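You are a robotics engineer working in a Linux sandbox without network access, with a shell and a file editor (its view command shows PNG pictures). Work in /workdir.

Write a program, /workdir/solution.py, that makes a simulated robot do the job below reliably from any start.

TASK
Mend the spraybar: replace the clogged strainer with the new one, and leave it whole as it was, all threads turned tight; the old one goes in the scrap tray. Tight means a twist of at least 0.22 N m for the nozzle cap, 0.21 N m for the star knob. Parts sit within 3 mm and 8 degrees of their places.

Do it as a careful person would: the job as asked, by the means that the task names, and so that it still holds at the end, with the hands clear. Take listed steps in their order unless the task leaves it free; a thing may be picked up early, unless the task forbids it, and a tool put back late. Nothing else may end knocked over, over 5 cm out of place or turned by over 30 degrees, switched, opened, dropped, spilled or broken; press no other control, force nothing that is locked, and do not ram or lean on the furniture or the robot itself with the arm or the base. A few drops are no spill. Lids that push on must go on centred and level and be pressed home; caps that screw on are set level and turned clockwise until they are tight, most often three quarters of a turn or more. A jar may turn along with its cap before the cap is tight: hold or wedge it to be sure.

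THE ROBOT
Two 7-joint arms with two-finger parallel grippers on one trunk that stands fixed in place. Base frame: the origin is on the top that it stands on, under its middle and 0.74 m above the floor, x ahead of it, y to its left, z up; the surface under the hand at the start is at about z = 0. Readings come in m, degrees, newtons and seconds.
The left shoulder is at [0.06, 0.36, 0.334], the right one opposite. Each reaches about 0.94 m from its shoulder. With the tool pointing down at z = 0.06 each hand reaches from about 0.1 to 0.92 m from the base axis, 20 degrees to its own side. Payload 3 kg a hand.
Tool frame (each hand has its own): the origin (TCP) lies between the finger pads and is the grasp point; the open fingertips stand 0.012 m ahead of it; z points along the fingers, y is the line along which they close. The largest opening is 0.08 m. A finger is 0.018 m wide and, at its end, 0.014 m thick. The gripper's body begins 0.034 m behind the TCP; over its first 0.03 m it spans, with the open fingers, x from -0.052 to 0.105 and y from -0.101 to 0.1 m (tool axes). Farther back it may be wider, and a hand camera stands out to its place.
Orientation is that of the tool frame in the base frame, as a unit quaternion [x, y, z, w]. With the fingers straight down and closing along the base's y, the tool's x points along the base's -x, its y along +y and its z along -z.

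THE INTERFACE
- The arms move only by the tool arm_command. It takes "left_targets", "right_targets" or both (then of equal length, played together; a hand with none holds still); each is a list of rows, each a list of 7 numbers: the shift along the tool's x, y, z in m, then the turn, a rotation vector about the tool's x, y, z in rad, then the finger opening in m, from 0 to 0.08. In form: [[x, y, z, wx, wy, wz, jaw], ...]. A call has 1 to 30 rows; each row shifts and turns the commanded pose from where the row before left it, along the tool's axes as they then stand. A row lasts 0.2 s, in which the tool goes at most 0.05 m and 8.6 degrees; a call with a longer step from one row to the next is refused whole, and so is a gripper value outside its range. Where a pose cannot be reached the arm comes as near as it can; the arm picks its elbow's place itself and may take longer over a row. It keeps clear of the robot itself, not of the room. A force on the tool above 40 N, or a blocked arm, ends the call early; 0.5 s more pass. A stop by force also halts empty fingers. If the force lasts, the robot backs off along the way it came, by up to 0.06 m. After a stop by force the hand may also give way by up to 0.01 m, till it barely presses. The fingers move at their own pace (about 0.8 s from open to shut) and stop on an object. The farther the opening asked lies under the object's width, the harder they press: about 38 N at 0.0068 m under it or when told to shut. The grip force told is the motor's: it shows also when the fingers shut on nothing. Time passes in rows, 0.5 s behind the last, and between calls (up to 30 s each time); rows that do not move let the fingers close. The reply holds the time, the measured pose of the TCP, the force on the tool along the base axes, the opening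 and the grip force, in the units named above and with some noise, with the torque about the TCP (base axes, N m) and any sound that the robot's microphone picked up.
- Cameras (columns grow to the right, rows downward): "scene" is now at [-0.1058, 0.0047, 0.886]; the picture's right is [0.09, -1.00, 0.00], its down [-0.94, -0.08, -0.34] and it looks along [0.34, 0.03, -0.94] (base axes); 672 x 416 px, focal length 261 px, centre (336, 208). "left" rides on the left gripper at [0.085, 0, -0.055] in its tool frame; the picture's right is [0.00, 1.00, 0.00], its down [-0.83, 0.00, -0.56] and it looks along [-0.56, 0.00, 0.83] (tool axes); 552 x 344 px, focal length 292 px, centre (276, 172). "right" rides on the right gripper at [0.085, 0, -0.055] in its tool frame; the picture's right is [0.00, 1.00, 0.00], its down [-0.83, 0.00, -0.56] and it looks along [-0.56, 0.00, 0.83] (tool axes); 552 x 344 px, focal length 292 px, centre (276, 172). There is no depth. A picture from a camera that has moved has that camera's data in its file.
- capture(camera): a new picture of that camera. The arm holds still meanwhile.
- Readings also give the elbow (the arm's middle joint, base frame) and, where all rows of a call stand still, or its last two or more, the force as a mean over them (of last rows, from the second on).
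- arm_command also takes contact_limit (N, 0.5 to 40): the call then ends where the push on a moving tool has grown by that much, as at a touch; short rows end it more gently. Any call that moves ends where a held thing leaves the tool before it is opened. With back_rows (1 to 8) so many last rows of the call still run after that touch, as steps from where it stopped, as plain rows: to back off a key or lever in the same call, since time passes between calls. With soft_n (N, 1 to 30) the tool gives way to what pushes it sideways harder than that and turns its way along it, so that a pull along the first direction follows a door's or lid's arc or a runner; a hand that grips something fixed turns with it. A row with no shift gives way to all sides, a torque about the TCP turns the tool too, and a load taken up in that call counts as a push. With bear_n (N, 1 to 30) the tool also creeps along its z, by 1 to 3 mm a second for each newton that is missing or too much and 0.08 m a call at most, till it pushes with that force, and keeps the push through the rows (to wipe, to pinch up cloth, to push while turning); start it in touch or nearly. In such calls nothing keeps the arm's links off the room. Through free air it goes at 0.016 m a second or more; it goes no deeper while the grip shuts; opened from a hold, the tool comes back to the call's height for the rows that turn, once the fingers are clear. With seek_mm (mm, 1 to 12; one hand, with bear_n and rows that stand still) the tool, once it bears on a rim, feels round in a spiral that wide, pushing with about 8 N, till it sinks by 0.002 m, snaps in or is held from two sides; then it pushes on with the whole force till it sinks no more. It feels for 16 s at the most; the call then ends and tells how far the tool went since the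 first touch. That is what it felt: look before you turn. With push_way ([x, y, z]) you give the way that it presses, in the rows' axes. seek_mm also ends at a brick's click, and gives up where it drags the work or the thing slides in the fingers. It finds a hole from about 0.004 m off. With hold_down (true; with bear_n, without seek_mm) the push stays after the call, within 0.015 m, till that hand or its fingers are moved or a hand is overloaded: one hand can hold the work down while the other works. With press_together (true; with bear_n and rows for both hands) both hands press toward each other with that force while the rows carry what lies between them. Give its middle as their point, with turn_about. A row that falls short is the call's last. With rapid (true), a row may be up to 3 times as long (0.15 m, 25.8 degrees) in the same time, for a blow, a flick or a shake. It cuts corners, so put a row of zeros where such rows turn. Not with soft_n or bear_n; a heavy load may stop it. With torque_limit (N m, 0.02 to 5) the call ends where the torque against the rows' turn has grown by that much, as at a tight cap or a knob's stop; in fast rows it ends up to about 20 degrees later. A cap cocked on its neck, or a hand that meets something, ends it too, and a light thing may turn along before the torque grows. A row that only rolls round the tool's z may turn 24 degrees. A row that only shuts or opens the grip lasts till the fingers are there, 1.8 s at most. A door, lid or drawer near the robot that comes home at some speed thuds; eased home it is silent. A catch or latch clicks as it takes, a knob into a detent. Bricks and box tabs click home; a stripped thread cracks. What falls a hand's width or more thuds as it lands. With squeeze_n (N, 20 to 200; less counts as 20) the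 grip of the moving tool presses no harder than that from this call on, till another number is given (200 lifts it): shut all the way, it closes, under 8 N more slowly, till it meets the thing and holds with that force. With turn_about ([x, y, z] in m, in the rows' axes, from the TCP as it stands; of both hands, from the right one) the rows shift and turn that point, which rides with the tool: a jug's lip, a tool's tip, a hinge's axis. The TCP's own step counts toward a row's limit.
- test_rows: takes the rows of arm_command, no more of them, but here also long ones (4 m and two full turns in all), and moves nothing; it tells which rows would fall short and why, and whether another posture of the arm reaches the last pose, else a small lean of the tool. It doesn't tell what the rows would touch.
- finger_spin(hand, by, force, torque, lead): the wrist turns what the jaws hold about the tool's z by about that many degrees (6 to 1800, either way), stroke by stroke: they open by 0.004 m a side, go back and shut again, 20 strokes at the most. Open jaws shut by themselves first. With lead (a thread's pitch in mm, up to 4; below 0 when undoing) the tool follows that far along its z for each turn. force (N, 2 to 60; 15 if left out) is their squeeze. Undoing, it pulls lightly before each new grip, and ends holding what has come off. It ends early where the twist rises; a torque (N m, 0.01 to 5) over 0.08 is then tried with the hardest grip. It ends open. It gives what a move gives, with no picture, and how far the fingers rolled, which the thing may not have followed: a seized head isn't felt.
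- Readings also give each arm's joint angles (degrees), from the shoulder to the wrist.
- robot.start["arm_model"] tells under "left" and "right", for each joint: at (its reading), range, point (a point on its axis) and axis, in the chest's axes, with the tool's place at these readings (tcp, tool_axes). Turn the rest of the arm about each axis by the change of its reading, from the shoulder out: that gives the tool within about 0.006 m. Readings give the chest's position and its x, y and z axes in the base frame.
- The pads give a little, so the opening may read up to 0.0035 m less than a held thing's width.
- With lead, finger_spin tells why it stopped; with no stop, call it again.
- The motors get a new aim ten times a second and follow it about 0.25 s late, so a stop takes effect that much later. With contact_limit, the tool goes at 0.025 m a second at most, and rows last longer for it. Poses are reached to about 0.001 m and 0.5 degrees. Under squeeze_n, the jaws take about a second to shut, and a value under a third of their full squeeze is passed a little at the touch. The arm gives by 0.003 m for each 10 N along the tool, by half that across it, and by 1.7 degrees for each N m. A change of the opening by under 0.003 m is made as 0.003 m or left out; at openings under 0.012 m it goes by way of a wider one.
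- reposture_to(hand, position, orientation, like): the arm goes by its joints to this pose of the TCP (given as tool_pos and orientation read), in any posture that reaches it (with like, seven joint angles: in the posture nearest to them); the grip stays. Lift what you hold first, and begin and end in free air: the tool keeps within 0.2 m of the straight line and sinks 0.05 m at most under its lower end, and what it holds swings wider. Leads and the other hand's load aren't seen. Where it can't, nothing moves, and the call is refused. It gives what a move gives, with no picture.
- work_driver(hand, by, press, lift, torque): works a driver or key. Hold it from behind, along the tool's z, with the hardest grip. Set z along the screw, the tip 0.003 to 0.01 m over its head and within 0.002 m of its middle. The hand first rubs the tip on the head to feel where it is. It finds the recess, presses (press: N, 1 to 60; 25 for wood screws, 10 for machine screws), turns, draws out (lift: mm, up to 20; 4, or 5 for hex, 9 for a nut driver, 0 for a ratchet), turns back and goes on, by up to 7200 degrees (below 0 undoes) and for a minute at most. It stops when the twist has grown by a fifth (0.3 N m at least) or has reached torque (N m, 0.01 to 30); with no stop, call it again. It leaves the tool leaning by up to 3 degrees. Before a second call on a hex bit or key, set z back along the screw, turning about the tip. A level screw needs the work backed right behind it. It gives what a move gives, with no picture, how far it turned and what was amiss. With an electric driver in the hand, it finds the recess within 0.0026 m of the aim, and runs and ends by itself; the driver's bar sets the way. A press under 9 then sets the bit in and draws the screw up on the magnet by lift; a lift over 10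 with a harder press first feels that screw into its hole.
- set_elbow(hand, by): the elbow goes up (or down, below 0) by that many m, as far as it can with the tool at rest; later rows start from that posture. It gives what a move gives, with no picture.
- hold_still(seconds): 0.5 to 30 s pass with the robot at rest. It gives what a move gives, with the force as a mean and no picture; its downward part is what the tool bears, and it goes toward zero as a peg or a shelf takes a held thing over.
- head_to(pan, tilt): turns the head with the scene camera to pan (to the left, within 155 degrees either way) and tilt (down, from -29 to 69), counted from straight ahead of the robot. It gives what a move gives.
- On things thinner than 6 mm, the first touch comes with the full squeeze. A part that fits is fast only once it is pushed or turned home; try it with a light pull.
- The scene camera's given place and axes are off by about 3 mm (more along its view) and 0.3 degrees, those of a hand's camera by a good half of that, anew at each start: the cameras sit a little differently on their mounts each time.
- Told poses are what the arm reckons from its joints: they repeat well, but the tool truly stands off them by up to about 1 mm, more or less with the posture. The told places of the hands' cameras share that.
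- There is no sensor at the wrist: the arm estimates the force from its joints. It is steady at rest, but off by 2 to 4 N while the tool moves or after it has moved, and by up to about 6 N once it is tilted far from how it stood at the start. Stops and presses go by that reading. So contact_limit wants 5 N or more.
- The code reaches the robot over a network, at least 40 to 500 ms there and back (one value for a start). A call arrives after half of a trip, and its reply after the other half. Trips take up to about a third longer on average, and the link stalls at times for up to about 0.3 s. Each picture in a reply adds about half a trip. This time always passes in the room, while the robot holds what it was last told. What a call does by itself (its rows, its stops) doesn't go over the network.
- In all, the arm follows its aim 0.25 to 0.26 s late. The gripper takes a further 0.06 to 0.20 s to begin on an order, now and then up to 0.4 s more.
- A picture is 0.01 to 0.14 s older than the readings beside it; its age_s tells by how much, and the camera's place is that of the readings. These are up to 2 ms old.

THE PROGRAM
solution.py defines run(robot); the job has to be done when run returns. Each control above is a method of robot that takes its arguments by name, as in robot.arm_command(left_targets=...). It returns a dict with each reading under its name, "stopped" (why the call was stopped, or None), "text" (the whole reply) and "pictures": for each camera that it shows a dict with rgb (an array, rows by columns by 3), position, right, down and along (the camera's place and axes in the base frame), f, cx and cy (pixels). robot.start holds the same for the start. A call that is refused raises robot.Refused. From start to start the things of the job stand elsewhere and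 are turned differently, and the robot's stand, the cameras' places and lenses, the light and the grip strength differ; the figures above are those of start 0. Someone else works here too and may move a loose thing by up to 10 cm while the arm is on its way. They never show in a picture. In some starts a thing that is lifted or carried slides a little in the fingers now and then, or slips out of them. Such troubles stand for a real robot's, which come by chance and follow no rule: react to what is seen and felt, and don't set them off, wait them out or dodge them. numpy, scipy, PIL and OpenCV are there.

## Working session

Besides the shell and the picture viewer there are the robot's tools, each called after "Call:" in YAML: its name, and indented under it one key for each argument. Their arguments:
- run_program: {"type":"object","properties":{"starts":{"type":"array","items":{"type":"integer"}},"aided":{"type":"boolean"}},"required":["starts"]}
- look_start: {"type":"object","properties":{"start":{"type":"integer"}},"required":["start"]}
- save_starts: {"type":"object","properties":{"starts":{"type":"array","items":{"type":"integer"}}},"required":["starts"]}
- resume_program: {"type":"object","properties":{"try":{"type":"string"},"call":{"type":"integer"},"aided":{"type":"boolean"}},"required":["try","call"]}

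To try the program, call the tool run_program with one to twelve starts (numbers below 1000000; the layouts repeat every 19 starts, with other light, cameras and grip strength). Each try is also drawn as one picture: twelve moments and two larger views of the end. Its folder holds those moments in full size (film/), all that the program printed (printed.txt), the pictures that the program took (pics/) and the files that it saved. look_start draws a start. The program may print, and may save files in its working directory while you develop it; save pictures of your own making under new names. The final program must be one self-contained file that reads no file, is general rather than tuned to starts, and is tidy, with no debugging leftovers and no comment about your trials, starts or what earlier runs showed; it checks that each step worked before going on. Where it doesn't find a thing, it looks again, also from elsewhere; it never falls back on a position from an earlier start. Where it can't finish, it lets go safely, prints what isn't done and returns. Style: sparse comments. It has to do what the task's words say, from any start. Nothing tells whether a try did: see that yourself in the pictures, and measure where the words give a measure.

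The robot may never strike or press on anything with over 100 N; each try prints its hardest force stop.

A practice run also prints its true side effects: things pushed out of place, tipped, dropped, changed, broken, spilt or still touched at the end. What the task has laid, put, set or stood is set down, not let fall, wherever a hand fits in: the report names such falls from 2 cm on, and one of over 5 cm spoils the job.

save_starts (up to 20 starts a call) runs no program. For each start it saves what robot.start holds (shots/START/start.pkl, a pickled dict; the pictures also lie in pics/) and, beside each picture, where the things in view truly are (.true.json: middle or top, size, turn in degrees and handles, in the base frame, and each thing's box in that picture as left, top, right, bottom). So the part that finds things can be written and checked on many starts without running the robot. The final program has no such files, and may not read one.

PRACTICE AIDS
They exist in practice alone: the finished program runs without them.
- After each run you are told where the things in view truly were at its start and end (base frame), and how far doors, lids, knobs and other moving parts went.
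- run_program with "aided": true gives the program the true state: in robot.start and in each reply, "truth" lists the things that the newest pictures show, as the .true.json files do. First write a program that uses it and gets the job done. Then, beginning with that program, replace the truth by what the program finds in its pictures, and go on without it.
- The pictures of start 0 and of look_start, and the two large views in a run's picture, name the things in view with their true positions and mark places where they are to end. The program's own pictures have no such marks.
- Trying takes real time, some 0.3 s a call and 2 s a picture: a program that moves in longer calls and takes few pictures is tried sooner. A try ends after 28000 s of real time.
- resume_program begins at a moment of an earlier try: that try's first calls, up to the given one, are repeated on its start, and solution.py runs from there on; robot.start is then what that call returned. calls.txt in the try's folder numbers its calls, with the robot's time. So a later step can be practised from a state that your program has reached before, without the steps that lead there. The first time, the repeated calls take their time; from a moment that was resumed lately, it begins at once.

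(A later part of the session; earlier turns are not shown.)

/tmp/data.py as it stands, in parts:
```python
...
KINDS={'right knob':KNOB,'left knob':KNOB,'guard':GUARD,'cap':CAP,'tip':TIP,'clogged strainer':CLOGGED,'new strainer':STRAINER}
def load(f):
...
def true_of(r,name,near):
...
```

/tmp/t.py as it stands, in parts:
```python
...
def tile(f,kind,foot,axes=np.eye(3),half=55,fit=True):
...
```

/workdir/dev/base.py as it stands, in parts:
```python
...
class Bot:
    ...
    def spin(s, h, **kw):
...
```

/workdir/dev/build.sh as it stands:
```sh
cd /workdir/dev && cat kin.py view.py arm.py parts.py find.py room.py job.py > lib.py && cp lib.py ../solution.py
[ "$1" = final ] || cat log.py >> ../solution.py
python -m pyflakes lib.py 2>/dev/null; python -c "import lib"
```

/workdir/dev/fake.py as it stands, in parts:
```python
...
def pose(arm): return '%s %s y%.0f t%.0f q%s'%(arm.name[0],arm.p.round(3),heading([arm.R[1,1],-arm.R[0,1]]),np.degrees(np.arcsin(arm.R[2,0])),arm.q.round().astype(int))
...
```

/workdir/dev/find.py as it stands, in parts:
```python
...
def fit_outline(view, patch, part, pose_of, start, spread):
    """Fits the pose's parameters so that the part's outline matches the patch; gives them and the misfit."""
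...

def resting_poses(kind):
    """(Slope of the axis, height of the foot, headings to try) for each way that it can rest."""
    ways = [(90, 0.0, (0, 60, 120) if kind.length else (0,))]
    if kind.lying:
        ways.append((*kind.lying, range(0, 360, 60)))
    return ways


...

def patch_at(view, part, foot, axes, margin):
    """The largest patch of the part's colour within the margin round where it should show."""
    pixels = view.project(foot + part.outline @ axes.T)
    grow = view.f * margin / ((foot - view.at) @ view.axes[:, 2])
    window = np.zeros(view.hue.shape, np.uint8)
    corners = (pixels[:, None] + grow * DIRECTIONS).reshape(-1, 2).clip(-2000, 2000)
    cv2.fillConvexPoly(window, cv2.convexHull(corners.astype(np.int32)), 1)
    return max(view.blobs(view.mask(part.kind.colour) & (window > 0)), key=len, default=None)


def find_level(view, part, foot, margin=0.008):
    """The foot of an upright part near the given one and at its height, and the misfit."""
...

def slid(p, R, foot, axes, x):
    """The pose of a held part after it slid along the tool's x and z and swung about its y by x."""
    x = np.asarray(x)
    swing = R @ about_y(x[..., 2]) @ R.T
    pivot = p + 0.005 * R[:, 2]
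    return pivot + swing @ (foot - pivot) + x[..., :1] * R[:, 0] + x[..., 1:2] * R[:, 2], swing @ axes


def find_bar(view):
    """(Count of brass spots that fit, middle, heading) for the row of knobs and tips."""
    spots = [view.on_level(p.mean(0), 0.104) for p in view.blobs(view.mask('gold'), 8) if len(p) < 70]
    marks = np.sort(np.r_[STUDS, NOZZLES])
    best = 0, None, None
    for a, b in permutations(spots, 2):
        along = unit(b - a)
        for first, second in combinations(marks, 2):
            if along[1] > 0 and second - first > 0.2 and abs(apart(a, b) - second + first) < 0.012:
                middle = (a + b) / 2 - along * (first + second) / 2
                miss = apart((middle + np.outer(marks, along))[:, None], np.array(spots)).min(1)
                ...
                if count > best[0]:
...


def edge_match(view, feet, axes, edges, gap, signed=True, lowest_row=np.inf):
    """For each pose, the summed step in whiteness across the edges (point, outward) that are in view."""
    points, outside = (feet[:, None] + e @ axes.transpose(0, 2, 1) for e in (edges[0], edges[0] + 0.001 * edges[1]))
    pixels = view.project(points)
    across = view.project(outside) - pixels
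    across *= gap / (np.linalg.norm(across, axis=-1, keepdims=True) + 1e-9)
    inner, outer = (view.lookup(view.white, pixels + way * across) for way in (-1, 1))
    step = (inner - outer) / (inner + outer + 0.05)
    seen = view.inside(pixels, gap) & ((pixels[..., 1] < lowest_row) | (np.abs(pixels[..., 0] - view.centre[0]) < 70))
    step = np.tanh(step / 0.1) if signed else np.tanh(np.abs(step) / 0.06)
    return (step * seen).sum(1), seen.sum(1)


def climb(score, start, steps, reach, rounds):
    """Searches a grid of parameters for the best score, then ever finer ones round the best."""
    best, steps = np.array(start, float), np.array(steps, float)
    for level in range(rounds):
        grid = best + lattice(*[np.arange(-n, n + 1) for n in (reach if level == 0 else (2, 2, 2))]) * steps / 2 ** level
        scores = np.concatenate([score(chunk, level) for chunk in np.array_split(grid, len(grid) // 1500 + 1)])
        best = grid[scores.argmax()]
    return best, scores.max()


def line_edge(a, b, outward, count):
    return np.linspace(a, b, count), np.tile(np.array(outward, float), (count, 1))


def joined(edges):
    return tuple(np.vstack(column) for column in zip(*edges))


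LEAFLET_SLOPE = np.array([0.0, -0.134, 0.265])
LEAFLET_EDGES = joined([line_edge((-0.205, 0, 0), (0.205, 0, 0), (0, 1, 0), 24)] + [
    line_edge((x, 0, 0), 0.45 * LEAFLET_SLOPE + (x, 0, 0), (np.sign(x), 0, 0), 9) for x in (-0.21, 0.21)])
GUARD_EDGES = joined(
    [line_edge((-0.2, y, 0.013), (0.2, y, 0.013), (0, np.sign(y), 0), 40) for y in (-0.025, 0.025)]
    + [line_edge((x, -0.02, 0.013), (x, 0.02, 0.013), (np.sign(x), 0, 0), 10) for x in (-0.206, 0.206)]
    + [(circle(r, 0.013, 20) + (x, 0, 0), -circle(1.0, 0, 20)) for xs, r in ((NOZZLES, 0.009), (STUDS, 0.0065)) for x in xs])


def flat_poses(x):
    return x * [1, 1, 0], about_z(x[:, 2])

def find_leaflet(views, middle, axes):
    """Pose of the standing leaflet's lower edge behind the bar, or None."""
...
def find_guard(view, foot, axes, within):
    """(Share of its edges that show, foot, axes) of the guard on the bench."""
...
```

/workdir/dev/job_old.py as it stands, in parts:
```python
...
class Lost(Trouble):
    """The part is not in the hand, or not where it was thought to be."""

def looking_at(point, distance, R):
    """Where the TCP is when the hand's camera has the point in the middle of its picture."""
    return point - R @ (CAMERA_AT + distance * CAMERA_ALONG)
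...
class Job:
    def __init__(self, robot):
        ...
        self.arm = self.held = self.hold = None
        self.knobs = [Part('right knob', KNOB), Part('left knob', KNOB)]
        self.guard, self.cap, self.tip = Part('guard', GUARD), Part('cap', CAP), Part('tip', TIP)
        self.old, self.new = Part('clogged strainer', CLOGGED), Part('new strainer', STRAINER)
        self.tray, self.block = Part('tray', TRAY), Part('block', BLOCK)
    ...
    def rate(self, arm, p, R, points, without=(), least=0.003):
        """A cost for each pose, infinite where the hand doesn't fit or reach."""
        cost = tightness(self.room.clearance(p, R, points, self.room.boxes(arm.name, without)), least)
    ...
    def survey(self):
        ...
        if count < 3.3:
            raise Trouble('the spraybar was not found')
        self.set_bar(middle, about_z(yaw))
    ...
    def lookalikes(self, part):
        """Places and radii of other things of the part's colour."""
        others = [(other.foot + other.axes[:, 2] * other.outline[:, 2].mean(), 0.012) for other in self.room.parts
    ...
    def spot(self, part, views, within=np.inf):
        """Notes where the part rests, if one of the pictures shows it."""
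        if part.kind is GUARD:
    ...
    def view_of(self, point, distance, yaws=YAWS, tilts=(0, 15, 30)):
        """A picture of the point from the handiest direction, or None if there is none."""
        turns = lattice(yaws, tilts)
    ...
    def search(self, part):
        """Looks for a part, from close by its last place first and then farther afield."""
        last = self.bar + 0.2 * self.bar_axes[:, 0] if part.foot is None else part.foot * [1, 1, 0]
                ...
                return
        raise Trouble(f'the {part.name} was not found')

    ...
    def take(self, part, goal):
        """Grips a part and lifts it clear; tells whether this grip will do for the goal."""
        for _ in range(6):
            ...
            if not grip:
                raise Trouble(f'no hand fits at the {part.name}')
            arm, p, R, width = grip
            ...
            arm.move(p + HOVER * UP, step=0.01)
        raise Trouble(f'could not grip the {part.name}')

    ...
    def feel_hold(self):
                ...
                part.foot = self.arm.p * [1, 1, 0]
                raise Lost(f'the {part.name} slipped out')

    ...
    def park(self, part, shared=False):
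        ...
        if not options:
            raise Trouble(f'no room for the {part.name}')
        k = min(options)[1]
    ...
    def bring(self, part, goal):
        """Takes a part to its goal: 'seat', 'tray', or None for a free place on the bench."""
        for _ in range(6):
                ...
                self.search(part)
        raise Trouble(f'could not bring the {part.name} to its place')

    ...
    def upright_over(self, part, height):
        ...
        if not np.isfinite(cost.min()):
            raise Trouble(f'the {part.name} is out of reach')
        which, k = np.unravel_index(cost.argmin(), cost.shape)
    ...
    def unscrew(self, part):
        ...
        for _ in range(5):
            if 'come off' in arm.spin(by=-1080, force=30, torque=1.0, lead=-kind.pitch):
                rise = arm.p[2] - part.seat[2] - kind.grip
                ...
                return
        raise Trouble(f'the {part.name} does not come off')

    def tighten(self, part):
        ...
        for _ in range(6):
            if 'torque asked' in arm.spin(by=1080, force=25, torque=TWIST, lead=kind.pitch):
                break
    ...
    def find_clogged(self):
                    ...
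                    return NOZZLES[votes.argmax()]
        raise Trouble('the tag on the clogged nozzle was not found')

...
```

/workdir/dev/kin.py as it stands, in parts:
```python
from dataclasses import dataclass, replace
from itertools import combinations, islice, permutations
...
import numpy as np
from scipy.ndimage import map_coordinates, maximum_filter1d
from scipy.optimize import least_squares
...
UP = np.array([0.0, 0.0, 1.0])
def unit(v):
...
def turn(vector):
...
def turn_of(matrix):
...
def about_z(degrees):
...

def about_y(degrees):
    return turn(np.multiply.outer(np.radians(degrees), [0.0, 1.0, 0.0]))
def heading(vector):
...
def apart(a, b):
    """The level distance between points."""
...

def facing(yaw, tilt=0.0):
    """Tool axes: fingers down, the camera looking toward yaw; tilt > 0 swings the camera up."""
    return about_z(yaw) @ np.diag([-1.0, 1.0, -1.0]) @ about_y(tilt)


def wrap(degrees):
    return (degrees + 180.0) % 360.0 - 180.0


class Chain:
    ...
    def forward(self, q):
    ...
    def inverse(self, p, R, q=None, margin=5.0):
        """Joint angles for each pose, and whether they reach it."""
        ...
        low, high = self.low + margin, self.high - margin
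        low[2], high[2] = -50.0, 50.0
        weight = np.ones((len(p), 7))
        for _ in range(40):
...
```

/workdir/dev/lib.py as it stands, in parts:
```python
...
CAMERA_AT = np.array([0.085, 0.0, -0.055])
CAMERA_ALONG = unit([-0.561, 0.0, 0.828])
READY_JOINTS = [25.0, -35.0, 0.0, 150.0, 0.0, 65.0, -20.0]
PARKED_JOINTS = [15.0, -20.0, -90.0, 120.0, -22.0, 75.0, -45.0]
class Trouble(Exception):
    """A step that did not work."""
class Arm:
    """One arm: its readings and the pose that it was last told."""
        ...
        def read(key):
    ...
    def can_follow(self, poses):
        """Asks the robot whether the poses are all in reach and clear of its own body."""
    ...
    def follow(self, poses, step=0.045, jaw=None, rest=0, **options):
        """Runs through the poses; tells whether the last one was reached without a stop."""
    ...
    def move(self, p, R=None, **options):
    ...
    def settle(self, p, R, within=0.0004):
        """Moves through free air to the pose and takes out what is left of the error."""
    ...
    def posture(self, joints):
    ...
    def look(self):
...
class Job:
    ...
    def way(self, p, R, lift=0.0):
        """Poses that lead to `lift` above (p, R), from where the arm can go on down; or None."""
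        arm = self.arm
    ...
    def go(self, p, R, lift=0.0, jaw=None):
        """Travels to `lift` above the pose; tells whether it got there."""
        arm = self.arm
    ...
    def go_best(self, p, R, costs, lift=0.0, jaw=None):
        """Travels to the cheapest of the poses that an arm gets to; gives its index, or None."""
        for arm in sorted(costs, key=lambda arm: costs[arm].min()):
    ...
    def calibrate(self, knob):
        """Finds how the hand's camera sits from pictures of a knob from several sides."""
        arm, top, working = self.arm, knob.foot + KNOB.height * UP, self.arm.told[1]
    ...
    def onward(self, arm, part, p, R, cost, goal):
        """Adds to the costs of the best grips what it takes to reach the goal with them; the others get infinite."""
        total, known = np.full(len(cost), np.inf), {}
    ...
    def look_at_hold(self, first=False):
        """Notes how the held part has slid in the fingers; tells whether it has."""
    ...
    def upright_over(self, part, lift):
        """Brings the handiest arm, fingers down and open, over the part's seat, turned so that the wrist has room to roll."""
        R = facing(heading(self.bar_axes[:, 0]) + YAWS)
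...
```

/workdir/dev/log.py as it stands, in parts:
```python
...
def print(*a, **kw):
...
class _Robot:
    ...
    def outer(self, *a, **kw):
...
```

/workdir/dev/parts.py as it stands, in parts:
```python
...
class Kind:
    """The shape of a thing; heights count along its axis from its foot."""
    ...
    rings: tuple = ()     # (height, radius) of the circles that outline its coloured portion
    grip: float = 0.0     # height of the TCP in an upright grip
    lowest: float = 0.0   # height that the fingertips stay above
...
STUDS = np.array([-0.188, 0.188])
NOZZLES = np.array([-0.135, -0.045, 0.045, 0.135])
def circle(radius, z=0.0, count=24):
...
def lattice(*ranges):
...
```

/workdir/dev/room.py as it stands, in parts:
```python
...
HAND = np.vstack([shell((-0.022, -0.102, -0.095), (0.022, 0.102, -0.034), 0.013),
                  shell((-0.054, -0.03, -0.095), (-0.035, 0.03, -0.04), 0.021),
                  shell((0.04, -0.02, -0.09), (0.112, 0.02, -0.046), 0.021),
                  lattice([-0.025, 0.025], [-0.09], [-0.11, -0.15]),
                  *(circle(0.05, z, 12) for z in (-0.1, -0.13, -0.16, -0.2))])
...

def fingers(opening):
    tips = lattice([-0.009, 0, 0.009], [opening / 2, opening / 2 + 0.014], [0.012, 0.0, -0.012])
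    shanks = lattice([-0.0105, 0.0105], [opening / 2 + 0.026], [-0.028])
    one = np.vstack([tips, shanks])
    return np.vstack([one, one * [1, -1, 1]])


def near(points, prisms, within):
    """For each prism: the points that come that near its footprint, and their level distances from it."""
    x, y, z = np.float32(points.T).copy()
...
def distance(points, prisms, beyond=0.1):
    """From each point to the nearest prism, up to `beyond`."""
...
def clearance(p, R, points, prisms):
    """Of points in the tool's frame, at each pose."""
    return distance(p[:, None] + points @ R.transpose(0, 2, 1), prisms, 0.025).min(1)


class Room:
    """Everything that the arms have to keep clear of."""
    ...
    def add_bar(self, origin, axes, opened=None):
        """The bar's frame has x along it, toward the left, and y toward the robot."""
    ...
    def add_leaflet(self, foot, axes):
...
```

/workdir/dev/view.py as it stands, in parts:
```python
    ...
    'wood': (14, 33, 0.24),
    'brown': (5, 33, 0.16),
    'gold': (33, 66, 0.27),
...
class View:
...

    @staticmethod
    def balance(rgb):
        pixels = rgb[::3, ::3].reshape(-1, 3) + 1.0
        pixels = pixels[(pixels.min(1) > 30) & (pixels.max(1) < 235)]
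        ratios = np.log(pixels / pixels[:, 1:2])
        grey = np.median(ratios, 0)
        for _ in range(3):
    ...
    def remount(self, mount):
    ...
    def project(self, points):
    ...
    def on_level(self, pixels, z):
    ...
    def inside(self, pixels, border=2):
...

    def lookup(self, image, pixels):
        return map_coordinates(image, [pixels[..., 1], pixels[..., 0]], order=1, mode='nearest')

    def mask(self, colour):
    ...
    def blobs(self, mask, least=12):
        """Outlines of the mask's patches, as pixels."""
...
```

View /tmp/a.png

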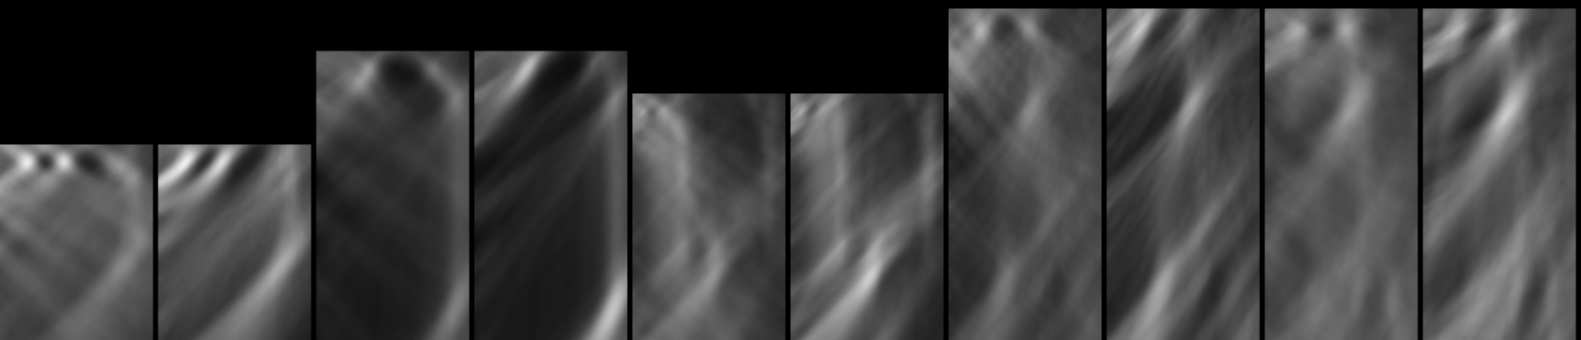

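```bash
cd /workdir/dev; export OMP_NUM_THREADS=1; python - <<'E'
import re
s=open('view.py').read()
s=s.replace("""    def lookup(self, image, pixels):
        return map_coordinates(image, [pixels[..., 1], pixels[..., 0]], order=1, mode='nearest')
""","""    @staticmethod
    def lookup(image, pixels):
        grid = np.float32(pixels.clip(-9, 9999)).reshape(len(pixels), -1, 2)
        values = cv2.remap(image, grid, None, cv2.INTER_LINEAR, borderMode=cv2.BORDER_REPLICATE)
        return values.reshape(pixels.shape[:-1] + image.shape[2:])
""")
open('view.py','w').write(s)
s=open('kin.py').read()
s=s.replace("from scipy.ndimage import map_coordinates, maximum_filter1d","from scipy.ndimage import maximum_filter1d")
s=s.replace("""        low[2], high[2] = -50.0, 50.0
""","""        high[2] = max(50.0, np.abs(q[:, 2]).max() + 5)
        low[2] = -high[2]
""")
open('kin.py','w').write(s)
s=open('find.py').read()
a=s.index("def edge_match"); b=s.index("def flat_poses")
s=s[:a]+'''def edge_match(view, feet, axes, edges, gap, signed=True, lowest_row=np.inf):
    """For each pose, the summed step across the edges (point, tangent) that are in view, and their count.

    Signed, it is the step in whiteness toward the edges' left; else any step in colour."""
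    pixels, ahead = (view.project(feet[:, None] + e @ axes.transpose(0, 2, 1)) for e in (edges[0], edges[0] + 0.001 * edges[1]))
    left = (ahead - pixels)[..., ::-1] * [1, -1]
    left *= gap / (np.linalg.norm(left, axis=-1, keepdims=True) + 1e-9)
    a, b = (view.lookup(view.white if signed else view.rgb, pixels + way * left) for way in (1, -1))
    if signed:
        step = (a - b) / (a + b + 0.05) / 0.1
    else:
        step = np.linalg.norm(a - b, axis=-1) / (np.linalg.norm(a + b, axis=-1) + 0.1) / 0.12
    seen = view.inside(pixels, gap) & ((pixels[..., 1] < lowest_row) | (np.abs(pixels[..., 0] - view.centre[0]) < 70))
    return (np.tanh(step) * seen).sum(1), seen.sum(1)


def climb(score, start, steps, reach, rounds):
    """Searches a grid of parameters for the best score, then ever finer ones round the best."""
    best, steps = np.array(start, float), np.array(steps, float)
    for level in range(rounds):
        grid = best + lattice(*[np.arange(-n, n + 1) for n in (np.minimum(reach, 2) if level else reach)]) * steps / 2 ** level
        scores = np.concatenate([score(chunk, level) for chunk in np.array_split(grid, len(grid) // 1500 + 1)])
        best = grid[scores.argmax()]
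    return best, scores.max()


def line_edge(a, b, count):
    return np.linspace(a, b, count), np.tile(unit(np.subtract(b, a)), (count, 1))


def ring_edge(radius, z, x=0.0, count=24):
    """Runs anticlockwise, or clockwise if the radius is below zero."""
    return circle(abs(radius), z, count) + (x, 0, 0), np.cross(UP, circle(np.sign(radius), 0, count))


def joined(edges):
    return tuple(np.vstack(column) for column in zip(*edges))


LEAFLET_SLOPE = np.array([0.0, -0.134, 0.265])
LEAFLET_EDGES = joined([line_edge((0.205, 0, 0), (-0.205, 0, 0), 24),
                        line_edge((-0.21, 0, 0), 0.45 * LEAFLET_SLOPE + (-0.21, 0, 0), 9),
                        line_edge(0.45 * LEAFLET_SLOPE + (0.21, 0, 0), (0.21, 0, 0), 9)])
GUARD_EDGES = joined(
    [line_edge((0.2 * s, 0.025 * s, GUARD.height), (-0.2 * s, 0.025 * s, GUARD.height), 60) for s in (-1, 1)]
    + [line_edge((0.206 * s, -0.02 * s, GUARD.height), (0.206 * s, 0.02 * s, GUARD.height), 10) for s in (-1, 1)]
    + [ring_edge(-r, GUARD.height, x) for xs, r in ((NOZZLES, 0.009), (STUDS, 0.0065)) for x in xs])


def rims_in_sight(view, kind, foot, axes):
    if kind is GUARD:
        return GUARD_EDGES
    points, tangents = joined([ring_edge(r, z) for z, r in kind.rims])
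    sight = (view.at - foot) @ axes - points
    seen = ((points * sight)[:, :2].sum(1) > 0) | ((points[:, 2] > 0.8 * kind.height) == (sight[:, 2] > 0))
    return points[seen], tangents[seen]


def refine(view, kind, foot, axes, frame, leeway):
    """(Share of its edges that show, foot, axes) for a thing near the given pose.

    It may be off by the leeway: along the frame's three axes, and in degrees about the frame's y."""
    edges, middle = rims_in_sight(view, kind, foot, axes), foot + axes[:, 2] * kind.height / 2
    steps = np.array([0.0008, 0.0008, 0.0008, 1.0 if kind is GUARD else 3.0])

    def poses(x):
        swing = turn(np.radians(x[:, 3:]) * frame[:, 1])
        return middle + swing @ (foot - middle) + x[:, :3] @ frame.T, swing @ axes

    def score(x, level):
        total, count = edge_match(view, *poses(x), edges, 1.2 if level else 1.8, signed=False)
        return total / (count + 3) - 0.06 * ((x / (np.array(leeway) + 1e-9)) ** 2).sum(1)
    x, match = climb(score, np.zeros(4), steps, np.ceil(leeway / steps), 3)
    return match, *(v[0] for v in poses(x[None]))


'''+s[b:]
open('find.py','w').write(s)
s=open('parts.py').read()
s=s.replace("""    grip: float = 0.0 ""","""    rims: tuple = ()      # the same for the circles that show as edges
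    grip: float = 0.0 """)
a=s.index("KNOB = "); b=s.index("TRAY = ")
s=s[:a]+'''KNOB = Kind(0.018, 0.016, 'gold', rings=((0.018, 0.0083),), rims=((0.0184, 0.0042), (0.0184, 0.0083)),
            grip=0.016, lowest=0.003, width=0.031, seat=0.096, entry=0.010, thread=0.007, pitch=1.25)
CAP = Kind(0.030, 0.017, 'gold', rings=((0.0005, 0.017), (0.026, 0.017), (0.03, 0.014)),
           rims=((0.001, 0.0172), (0.0265, 0.0172), (0.03, 0.0145), (0.03, 0.007)),
           grip=0.024, lowest=0.008, width=0.034, seat=0.060, entry=0.042, thread=0.008, pitch=3.0, lying=(0, 0.017))
TIP = Kind(0.024, 0.0105, 'gold', rings=((0.0, 0.004), (0.005, 0.0105), (0.008, 0.0105), (0.021, 0.0063), (0.024, 0.0045)),
           rims=((0.005, 0.0104), (0.008, 0.0104), (0.024, 0.0046), (0.024, 0.002)),
           grip=0.0215, lowest=0.009, width=0.0125, seat=0.078, entry=0.005, lying=(-15, 0.012))
STRAINER = Kind(0.034, 0.0105, 'blue', rings=((0.0235, 0.0065), (0.0255, 0.0105), (0.034, 0.0105)),
                rims=((0.0, 0.0065), (0.025, 0.0106), (0.034, 0.0104), (0.034, 0.0046)),
                grip=0.0375, lowest=0.02, width=0.021, seat=0.049, entry=0.026, lying=(8, 0.0067))
CLOGGED = replace(STRAINER, colour='brown', rings=STRAINER.rings[1:], grip=0.0388, lowest=0.0266)
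GUARD = Kind(0.014, 0.025, length=0.412, grip=0.0145, lowest=0.0015, width=0.05, seat=0.082, entry=0.024)
'''+s[b:]
open('parts.py','w').write(s)
E
sh build.sh; cat > /tmp/h.py <<'E'
exec(open('/tmp/data.py').read())
import time
rows={}
for f in sorted(glob.glob('/workdir/runs/022*/s*look_at_hold.pkl')):
    r,s,v=load(f); name=s['held']; k=KINDS[name]
    foot=s['p']+s['R']@s['hold'][0]; axes=s['R']@s['hold'][1]
    if k in(CAP,GUARD): foot=foot-.0005*UP
    y=s['R'][:,1]; frame=np.array([np.cross(y,-UP),y,-UP]).T
    t0=time.time(); m,f2,a2=refine(v,k,foot,axes,frame,[.0015,.0015,.012,3 if k is GUARD else 6]); t0=time.time()-t0
    t=true_of(r,name,foot); c=np.array(t['centre'])
    rows.setdefault(name.split()[-1],[]).append('%s m %.2f true-bel %s true-fit %s sw %.1f %.2fs'%(f[-31:-17],m,(c-foot-axes[:,2]*k.height/2)@frame*1e3,(c-f2-a2[:,2]*k.height/2)@frame*1e3,np.degrees(turn_of(a2@axes.T)@y),t0))
for n,l in rows.items(): print(n); print('\n'.join(l))
E
python /tmp/h.py | sed 's/_start//'
```

```text
knob
220/s039 m 0.92 true-bel [0.21 0.74 1.4 ] true-fit [0.21 0.14 0.8 ] sw 0.0 0.06s
220/s054 m 0.90 true-bel [-0.42  0.84  1.1 ] true-fit [-0.42 -0.16  0.29] sw 0.0 0.04s
220/s086 m 0.91 true-bel [0.16 0.58 3.2 ] true-fit [-0.04  0.99  0.4 ] sw -0.7 0.06s
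220/s099 m 0.92 true-bel [ 0.01 -0.51  3.1 ] true-fit [-0.19 -0.09  0.3 ] sw -0.8 0.05s
218/s039 m 0.92 true-bel [-0.74  0.71 -1.  ] true-fit [-0.94  0.51  1.2 ] sw -0.8 0.05s
218/s051 m 0.91 true-bel [-0.05  0.96 -2.  ] true-fit [-0.05  0.37  0.4 ] sw -0.8 0.05s
218/s086 m 0.93 true-bel [ 0.41 -0.06  3.2 ] true-fit [ 0.21 -0.26  0.6 ] sw -0.7 0.05s
218/s099 m 0.92 true-bel [0.89 0.23 7.  ] true-fit [0.89 0.42 0.6 ] sw 0.0 0.05s
224/s039 m 0.93 true-bel [-0.19  0.05  0.5 ] true-fit [-0.19 -0.35  0.1 ] sw 0.0 0.05s
224/s052 m 0.93 true-bel [-0.31 -0.14  0.1 ] true-fit [-0.31 -0.34  0.5 ] sw 0.0 0.06s
224/s085 m 0.93 true-bel [ 0.95 -0.33 -0.3 ] true-fit [ 0.95 -0.33  0.3 ] sw 0.0 0.05s
224/s098 m 0.93 true-bel [ 1.29 -0.06  0.3 ] true-fit [1.29 0.14 0.7 ] sw 0.0 0.05s
227/s039 m 0.92 true-bel [0.43 0.18 2.6 ] true-fit [0.43 0.6  0.4 ] sw -0.8 0.06s
227/s051 m 0.92 true-bel [0.4  0.63 2.2 ] true-fit [ 0.4   1.05 -0.4 ] sw -0.7 0.06s
227/s083 m 0.93 true-bel [ 0.76 -0.21  1.2 ] true-fit [ 0.76 -0.4   0.  ] sw -0.7 0.06s
227/s096 m 0.94 true-bel [0.72 0.55 1.7 ] true-fit [0.72 0.55 0.3 ] sw -0.7 0.06s
227/s303 m 0.94 true-bel [ 0.71  0.1  -0.  ] true-fit [ 0.71 -0.1  -0.2 ] sw 0.0 0.05s
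227/s307 m 0.94 true-bel [0.55 0.64 0.2 ] true-fit [0.55 0.44 0.2 ] sw 0.0 0.06s
227/s333 m 0.93 true-bel [ 0.02  0.67 -0.  ] true-fit [ 0.02  0.87 -0.6 ] sw 0.0 0.05s
227/s337 m 0.94 true-bel [-0.11  0.09  0.1 ] true-fit [-0.11  0.09 -0.7 ] sw 0.0 0.06s
guard
220/s113 m 0.74 true-bel [0.48 0.22 0.5 ] true-fit [ 0.28 -0.38  0.7 ] sw -0.5 0.45s
220/s126 m 0.76 true-bel [0.29 0.23 0.5 ] true-fit [ 0.09 -0.37  0.5 ] sw -0.2 0.42s
218/s113 m 0.74 true-bel [-0.87 -0.31  0.5 ] true-fit [-0.87 -0.32  1.3 ] sw -0.3 0.45s
218/s126 m 0.78 true-bel [-1.28 -0.31  6.4 ] true-fit [-1.28 -0.31  1.  ] sw 0.2 0.41s
218/s297 m 0.78 true-bel [-1.08 -0.32 -0.5 ] true-fit [-1.28 -0.52  0.3 ] sw 0.0 0.45s
218/s302 m 0.64 true-bel [-1.15 -0.41  7.1 ] true-fit [-1.75 -0.2   0.9 ] sw 0.0 0.47s
224/s112 m 0.57 true-bel [-0.52  0.85  0.5 ] true-fit [-1.12  0.44  1.7 ] sw -0.5 0.50s
224/s124 m 0.62 true-bel [ 0.15 -0.25  0.5 ] true-fit [-1.05 -0.46  1.51] sw -0.3 0.51s
227/s110 m 0.66 true-bel [-0.26  0.4   0.5 ] true-fit [-0.26  0.8   0.3 ] sw -0.3 0.48s
227/s122 m 0.73 true-bel [-0.35  0.11  0.1 ] true-fit [-0.55  0.11 -0.5 ] sw 0.2 0.45s
227/s280 m 0.77 true-bel [ 0.27 -0.5  -0.5 ] true-fit [-0.13 -0.3  -0.7 ] sw 0.0 0.45s
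227/s284 m 0.53 true-bel [-0.11  0.2  -0.3 ] true-fit [-0.11  0.2  -0.3 ] sw -0.3 0.45s
cap
220/s145 m 0.69 true-bel [-0.22 -0.03  0.7 ] true-fit [-0.62  0.17 -0.1 ] sw -0.7 0.09s
218/s146 m 0.64 true-bel [-0.22 -0.07  1.6 ] true-fit [-0.22 -0.06  0.4 ] sw -0.8 0.10s
218/s159 m 0.67 true-bel [0.23 0.15 2.  ] true-fit [0.23 0.36 1.  ] sw -1.5 0.10s
218/s272 m 0.62 true-bel [ 1.54  0.24 -0.5 ] true-fit [1.14 0.44 0.1 ] sw -1.5 0.07s
218/s276 m 0.65 true-bel [1.64 0.45 0.  ] true-fit [1.04 0.85 0.2 ] sw -1.5 0.07s
224/s143 m 0.67 true-bel [ 0.57 -0.25  0.2 ] true-fit [ 0.37 -0.05  0.8 ] sw -0.8 0.09s
224/s156 m 0.70 true-bel [0.62 1.27 0.9 ] true-fit [0.22 1.28 1.3 ] sw -1.5 0.08s
227/s141 m 0.68 true-bel [ 0.62 -0.33  3.  ] true-fit [ 0.42 -0.54  0.4 ] sw -1.5 0.09s
227/s153 m 0.74 true-bel [-0.54 -0.52  3.  ] true-fit [-0.34 -0.54 -0.4 ] sw -1.5 0.09s
227/s257 m 0.74 true-bel [-0.07 -0.9  -0.5 ] true-fit [-0.47 -0.9  -0.5 ] sw -0.7 0.09s
227/s261 m 0.70 true-bel [ 0.54 -0.33 -0.1 ] true-fit [ 0.74 -0.33 -0.7 ] sw -0.8 0.09s
tip
218/s173 m 0.78 true-bel [ 0.62 -0.1   0.  ] true-fit [ 0.42 -0.3   0.8 ] sw 1.5 0.08s
218/s185 m 0.70 true-bel [0.48 0.55 1.9 ] true-fit [0.28 0.36 0.3 ] sw 0.7 0.08s
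218/s248 m 0.79 true-bel [ 0.12 -0.13 -0.  ] true-fit [-0.28 -0.13  0.6 ] sw 1.5 0.09s
218/s252 m 0.87 true-bel [ 0.56 -0.2  -0.6 ] true-fit [ 0.36 -0.4   0.4 ] sw 0.0 0.08s
224/s170 m 0.68 true-bel [0.66 1.02 0.  ] true-fit [0.26 0.82 1.4 ] sw 0.0 0.07s
224/s182 m 0.82 true-bel [-0.49  1.05  0.2 ] true-fit [-0.89  0.43  1.41] sw 0.7 0.08s
224/s238 m 0.66 true-bel [ 0.11  0.97 -0.  ] true-fit [-0.29  0.37  0.8 ] sw 0.8 0.08s
227/s165 m 0.79 true-bel [ 1.44  0.11 -0.  ] true-fit [1.24 0.11 0.8 ] sw 0.8 0.07s
227/s177 m 0.71 true-bel [0.8  0.37 0.3 ] true-fit [0.6  0.17 0.3 ] sw 0.7 0.08s
227/s234 m 0.80 true-bel [ 0.96 -0.39  0.  ] true-fit [ 0.76 -0.18  0.4 ] sw 1.5 0.07s
227/s238 m 0.82 true-bel [ 0.11 -0.64  0.  ] true-fit [ 0.11 -0.24  0.  ] sw 0.0 0.08s
strainer
218/s199 m 0.76 true-bel [ 0.62 -0.35  0.  ] true-fit [ 0.62 -0.35  0.2 ] sw -0.8 0.07s
218/s203 m 0.72 true-bel [0.26 0.34 1.7 ] true-fit [0.26 0.54 0.1 ] sw -1.5 0.08s
218/s220 m 0.69 true-bel [ 0.91 -0.07 -0.  ] true-fit [ 0.31 -0.67 -0.8 ] sw 2.2 0.08s
218/s224 m 0.72 true-bel [0.53 1.06 0.51] true-fit [0.33 0.45 1.31] sw -2.2 0.08s
224/s196 m 0.79 true-bel [0.3  0.89 0.  ] true-fit [0.1  0.49 0.6 ] sw 0.0 0.07s
224/s200 m 0.73 true-bel [-0.41 -0.05  0.5 ] true-fit [-0.21 -0.05  1.3 ] sw -1.5 0.07s
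224/s215 m 0.77 true-bel [-0.04  1.07 -0.  ] true-fit [0.16 1.06 1.2 ] sw -1.5 0.08s
224/s219 m 0.82 true-bel [ 0.02  0.44 -0.5 ] true-fit [0.02 0.62 0.5 ] sw -0.8 0.07s
227/s191 m 0.74 true-bel [0.14 0.14 0.  ] true-fit [-0.06  0.14 -1.2 ] sw 3.0 0.08s
227/s195 m 0.71 true-bel [ 0.76  0.73 -0.41] true-fit [ 0.56  0.73 -0.81] sw -1.5 0.07s
227/s210 m 0.75 true-bel [-1.57 -0.22  0.  ] true-fit [-1.37 -0.02  0.6 ] sw -0.7 0.07s
227/s214 m 0.81 true-bel [-1.36 -0.06  0.51] true-fit [-1.36  0.34  0.91] sw -1.5 0.08s
```

```bash
cd /workdir/dev; rm -f job_old.py why.py base.py dbg.py t_kin.py lib.sh; cp job.py /tmp/job_022.py
cat > parts.py <<'E'


@dataclass(frozen=True)
class Kind:
    """The shape of a thing; heights count along its axis from its foot."""
    height: float
    radius: float
    colour: str = ''
    length: float = 0.0   # of things that aren't round
    profile: tuple = ()   # (height, radius) of the circles that outline it
    patch: tuple = ()     # the same for its coloured portion, if that is not all of it
    rims: tuple = ()      # the same for the circles that show as edges
    slopes: tuple = (90,)  # of its axis, for each way that it can rest
    width: float = 0.0    # between the jaws
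    band: tuple = ()      # heights between which it has that width
    grip: float = 0.0     # height of the TCP in an upright grip
    lowest: float = 0.0   # height that the fingers stay above
    seat: float = 0.0     # height of its foot over the bench when it is in place
    entry: float = 0.0    # how far above that it first meets the bar
    thread: float = 0.0   # how far above that its thread starts
    pitch: float = 0.0    # mm a turn


KNOB = Kind(0.018, 0.016, 'gold', profile=((0.0, 0.008), (0.006, 0.0155), (0.018, 0.0155)), patch=((0.018, 0.0083),),
            rims=((0.0184, 0.0042), (0.0184, 0.0083)), slopes=(90,),
            width=0.031, band=(0.007, 0.017), grip=0.016, lowest=0.003, seat=0.096, entry=0.010, thread=0.007, pitch=1.25)
CAP = Kind(0.030, 0.017, 'gold', profile=((0.0, 0.017), (0.026, 0.017), (0.03, 0.014)),
           rims=((0.001, 0.0172), (0.0265, 0.0172), (0.03, 0.0145), (0.03, 0.007)), slopes=(90, 0, -90),
           width=0.034, band=(0.01, 0.026), grip=0.024, lowest=0.005, seat=0.060, entry=0.042, thread=0.008, pitch=3.0)
TIP = Kind(0.024, 0.0105, 'gold', profile=((0.0, 0.004), (0.005, 0.0105), (0.008, 0.0105), (0.021, 0.0063), (0.024, 0.0045)),
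           rims=((0.005, 0.0104), (0.008, 0.0104), (0.024, 0.0046), (0.024, 0.002)), slopes=(90, 52, -16),
           width=0.0125, band=(0.01, 0.021), grip=0.0215, lowest=0.009, seat=0.078, entry=0.005)
STRAINER = Kind(0.034, 0.0105, 'blue', profile=((0.0, 0.0068), (0.0255, 0.0105), (0.034, 0.0105)),
                patch=((0.0235, 0.0065), (0.0255, 0.0105), (0.034, 0.0105)),
                rims=((0.0, 0.0065), (0.025, 0.0106), (0.034, 0.0104), (0.034, 0.0046)), slopes=(90, 8, -90),
                width=0.021, band=(0.026, 0.034), grip=0.0375, lowest=0.02, seat=0.049, entry=0.026)
CLOGGED = replace(STRAINER, colour='brown', patch=(), grip=0.0388, lowest=0.0266)
GUARD = Kind(0.014, 0.025, length=0.412,
             width=0.05, band=(0.003, 0.014), grip=0.0145, lowest=0.002, seat=0.082, entry=0.024)
TRAY = Kind(0.028, 0.055, 'red', length=0.13)
BLOCK = Kind(0.03, 0.035, 'wood', length=0.09)

TRAY_FLOOR = 0.004
STUDS = np.array([-0.188, 0.188])
NOZZLES = np.array([-0.135, -0.045, 0.045, 0.135])


def circle(radius, z=0.0, count=24):
    angles = np.arange(count) * 2 * np.pi / count
    return np.stack([radius * np.cos(angles), radius * np.sin(angles), np.full(count, z)], 1)


def lattice(*ranges):
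    return np.stack(np.meshgrid(*ranges, indexing='ij'), -1).reshape(-1, len(ranges))


class Prism(NamedTuple):
    """An upright box, grown sideways by a radius."""
    middle: np.ndarray
    top: float
    axes: np.ndarray = np.eye(3)
    half: tuple = (0.0, 0.0)
    radius: float = 0.0
    bottom: float = 0.0


class Part:
    """A loose thing: where its foot is, how it is turned, and where on the bar it belongs."""

    def __init__(self, name, kind):
        self.name, self.kind = name, kind
        self.foot, self.axes, self.mounted = None, np.eye(3), False
        self.seat = self.finder = None
        x, y, levels = kind.length / 2, kind.radius, (0.0, kind.height)
        if kind.length:
            self.skin = lattice(np.linspace(-x, x, 25), [-y, 0, y], [0.0])
            self.outline = lattice([-x + 0.002, x - 0.002], [-y + 0.002, y - 0.002], levels)
        else:
            self.skin = np.vstack([circle(r, z, 12) for z, r in kind.profile])
            self.outline = np.vstack([circle(r, z) for z, r in kind.patch or kind.profile])

    def assign(self, place, axes, mounted=True):
        self.seat = np.array([place[0], place[1], self.kind.seat])
        if mounted:
            self.foot, self.axes, self.mounted = self.seat, axes, True

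    def rise(self, axes):
        """How high its foot is over its lowest point when it is so turned."""
        return -(axes[..., 2, :] @ self.skin.T).min(-1)

    @property
    def middle(self):
        return self.foot + self.axes[:, 2] * self.kind.height / 2

    @property
    def standing(self):
        return abs(self.axes[2, 2]) > 0.95

    def prism(self):
        kind = self.kind
        if kind.length:
            return Prism(self.middle, self.foot[2] + kind.height, self.axes, (kind.length / 2, kind.radius))
        top = self.foot[2] + (self.skin @ self.axes[2]).max()
        half = 0.0 if self.standing else kind.height / 2 - kind.radius / 2
        return Prism(self.middle, top, about_z(heading(self.axes[:, 2])), (half, 0.0), kind.radius)
E
python - <<'E'
s=open('kin.py').read()
s=s.replace('''def facing(yaw, tilt=0.0):
    """Tool axes: fingers down, the camera looking toward yaw; tilt > 0 swings the camera up."""
    return about_z(yaw) @ np.diag([-1.0, 1.0, -1.0]) @ about_y(tilt)
''','''def facing(yaw, tilt=0.0):
    """Tool axes: fingers down, the camera looking toward yaw; tilt > 0 swings the camera up."""
    return about_z(yaw) @ np.diag([-1.0, 1.0, -1.0]) @ about_y(tilt)


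def swing(a, b):
    """The angle between orientations, in degrees."""
    return np.degrees(np.linalg.norm(turn_of(a @ b.T), axis=-1))
''')
s=s.replace('''def about_y(degrees):''','''def about_x(degrees):
    return turn(np.multiply.outer(np.radians(degrees), [1.0, 0.0, 0.0]))


def about_y(degrees):''')
open('kin.py','w').write(s)
s=open('room.py').read()
a=s.index("def fingers(opening)"); b=s.index("def near(")
s=s[:a]+'''def fingers(opening):
    """Points on the fingers, for one opening or for many."""
    one = np.vstack([lattice([-0.009, 0, 0.009], [0.0, 0.014], [0.012, 0.0, -0.012]),
                     lattice([-0.0105, 0.0105], [0.026], [-0.028])])
    one = one + np.multiply.outer(opening, [[0.0, 0.5, 0.0]])
    return np.concatenate([one, one * [1, -1, 1]], -2)


'''+s[b:]
s=s.replace('''    """Of points in the tool's frame, at each pose."""
    return distance(p[:, None] + points @ R.transpose(0, 2, 1), prisms, 0.025).min(1)
''','''    """Of points in the tool's frame, at each pose."""
    points = np.broadcast_to(points, (len(p), *points.shape[-2:]))
    chunks = np.array_split(np.arange(len(p)), len(p) // 1000 + 1)
    return np.concatenate([distance(p[k, None] + points[k] @ R[k].transpose(0, 2, 1), prisms, 0.025).min(1) for k in chunks])
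''')
open('room.py','w').write(s)
s=open('view.py').read()
s=s.replace("'brown': (5, 33, 0.16)","'brown': (12, 38, 0.16)")
open('view.py','w').write(s)
s=open('find.py').read()
a=s.index("def resting_poses"); b=s.index("def patch_at")
s=s[:a]+'''def resting_fits(view, patch, part, place, level):
    """(Misfit, foot, axes) for each way that the part may rest on that level near the place."""
    centre = part.outline[:, 2].mean()
    for slope in part.kind.slopes:
        lean = about_y(90 - slope)
        z = level + part.rise(lean)

        def pose_of(x):
            axes = about_z(x[2]) @ lean
            return np.array([x[0], x[1], z]) - axes[:, 2] * [1, 1, 0] * centre, axes
        for start in (0, 60, 120) if part.kind.length else (0,) if abs(slope) == 90 else range(0, 360, 60):
            x, misfit = fit_outline(view, patch, part, pose_of, [*place[:2], start], [0.1, 0.1, 400.0])
            yield misfit + 0.1 * (slope != 90), *pose_of(x)


def find_resting(view, part, within, others, supports):
    """(Misfit, foot, axes) of the patch that looks most like the part, on the bench or on one of the supports."""
    kind, fits = part.kind, []
    taken = [(view.project(point), view.f * radius / np.linalg.norm(point - view.at)) for point, radius in others]
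    span = np.linalg.norm(np.ptp(part.outline, axis=0))
    for patch in view.blobs(view.mask(kind.colour)):
        centre = (patch.min(0) + patch.max(0)) / 2
        if any(np.linalg.norm(centre - pixel) < radius for pixel, radius in taken):
            continue
        for support in (None, *supports):
            level = support.top if support else 0.0
            place = view.on_level(centre, level + part.outline[:, 2].mean())
            size = np.linalg.norm(np.ptp(patch, axis=0)) * ((place - view.at) @ view.axes[:, 2]) / view.f
            near = part.foot is None or apart(place, part.foot) < within
            if near and 0.5 < size / span < 1.6 and not (support and distance(place * [1, 1, 0], [support]) > 0):
                fits += resting_fits(view, patch, part, place, level)
    fits = sorted((fit for fit in fits if fit[0] < 1.6), key=lambda fit: fit[0])[:8]
    if kind.rims:
        fits = [(misfit + 0.6 - 1.2 * refine(view, kind, foot, axes, np.eye(3), [0.001, 0.001, 0.001, 0], 2)[0], foot, axes)
                for misfit, foot, axes in fits]
    return min(fits, key=lambda fit: fit[0], default=(np.inf, None, None))


'''+s[b:]
a=s.index("def slid("); b=s.index("def find_bar")
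s=s[:a]+s[b:]
s=s.replace("def refine(view, kind, foot, axes, frame, leeway):","def refine(view, kind, foot, axes, frame, leeway, rounds=3):")
s=s.replace("np.ceil(leeway / steps), 3)","np.ceil(leeway / steps), rounds)")
open('find.py','w').write(s)
E
cat > grip.py <<'E'


YAWS = np.arange(0.0, 360.0, 15.0)
PAD = lattice([-0.009, 0.009], [-0.5, 0.5], [-0.009, 0.012])


class Hold(NamedTuple):
    """A part's foot and axes in the tool's frame."""
    foot: np.ndarray
    axes: np.ndarray

    @property
    def lean(self):
        return np.degrees(np.arccos(np.clip(-self.axes[2, 2], -1, 1)))


def clamped(part, foot, axes, p, R):
    """The hold once the jaws have centred the part and squared it to their faces."""
    foot, axes = R.T @ (foot - p), R.T @ axes
    along = axes[:, 0 if part.kind.length else 2]
    endwise = abs(along[1]) > 0.7
    height = part.kind.height / 2 if endwise else np.mean(part.kind.band)
    square = turn(np.cross(along, unit(along * ([0, 1, 0] if endwise else [1, 0, 1])))) @ axes
    return Hold((foot + height * axes[:, 2]) * [1, 0, 1] - height * square[:, 2], square)


def grips(part, tight):
    """Poses of the tool for gripping the part, the opening to come with, and a cost for each.

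    The tight ones, for cramped places, are also skewed, off centre, shallow or from end to end."""
    kind, axis = part.kind, part.axes[:, 2]
    base = heading(part.axes[:, 0] if part.standing else axis)
    tilts = (0, -8, 8, -15, 15) if part.mounted else (0, -8, 8, -15, 15, -21, 25, -27, 35, 45)
    if kind.length:
        options = lattice([0, 180], [0], [0], np.arange(-0.15, 0.16, 0.03) if tight else [0], [0.008])
    elif tight:
        options = lattice(np.arange(0, 360, 5), (*tilts, -35, 53, 60), (0, -12, 12, -24, 24), (0, -0.006, 0.006), (0.005, 0.009))
    else:
        options = lattice(YAWS if part.standing else [0, 180], tilts, [0], [0], [0.008 if part.standing else 0.004])
    yaw, tilt, roll, offset, depth = options.T
    R = facing(base + yaw, tilt) @ about_x(roll)
    skew = np.abs(R[:, :, 1] @ axis)
    endwise = (skew > 0.93) & (roll == 0)
    width = np.where(endwise, kind.height, kind.width)
    p = part.foot + np.where(endwise, kind.height / 2, kind.grip - 0.008)[:, None] * axis
    p = p - R[:, :, 2] * depth[:, None] - R[:, :, 0] * offset[:, None]

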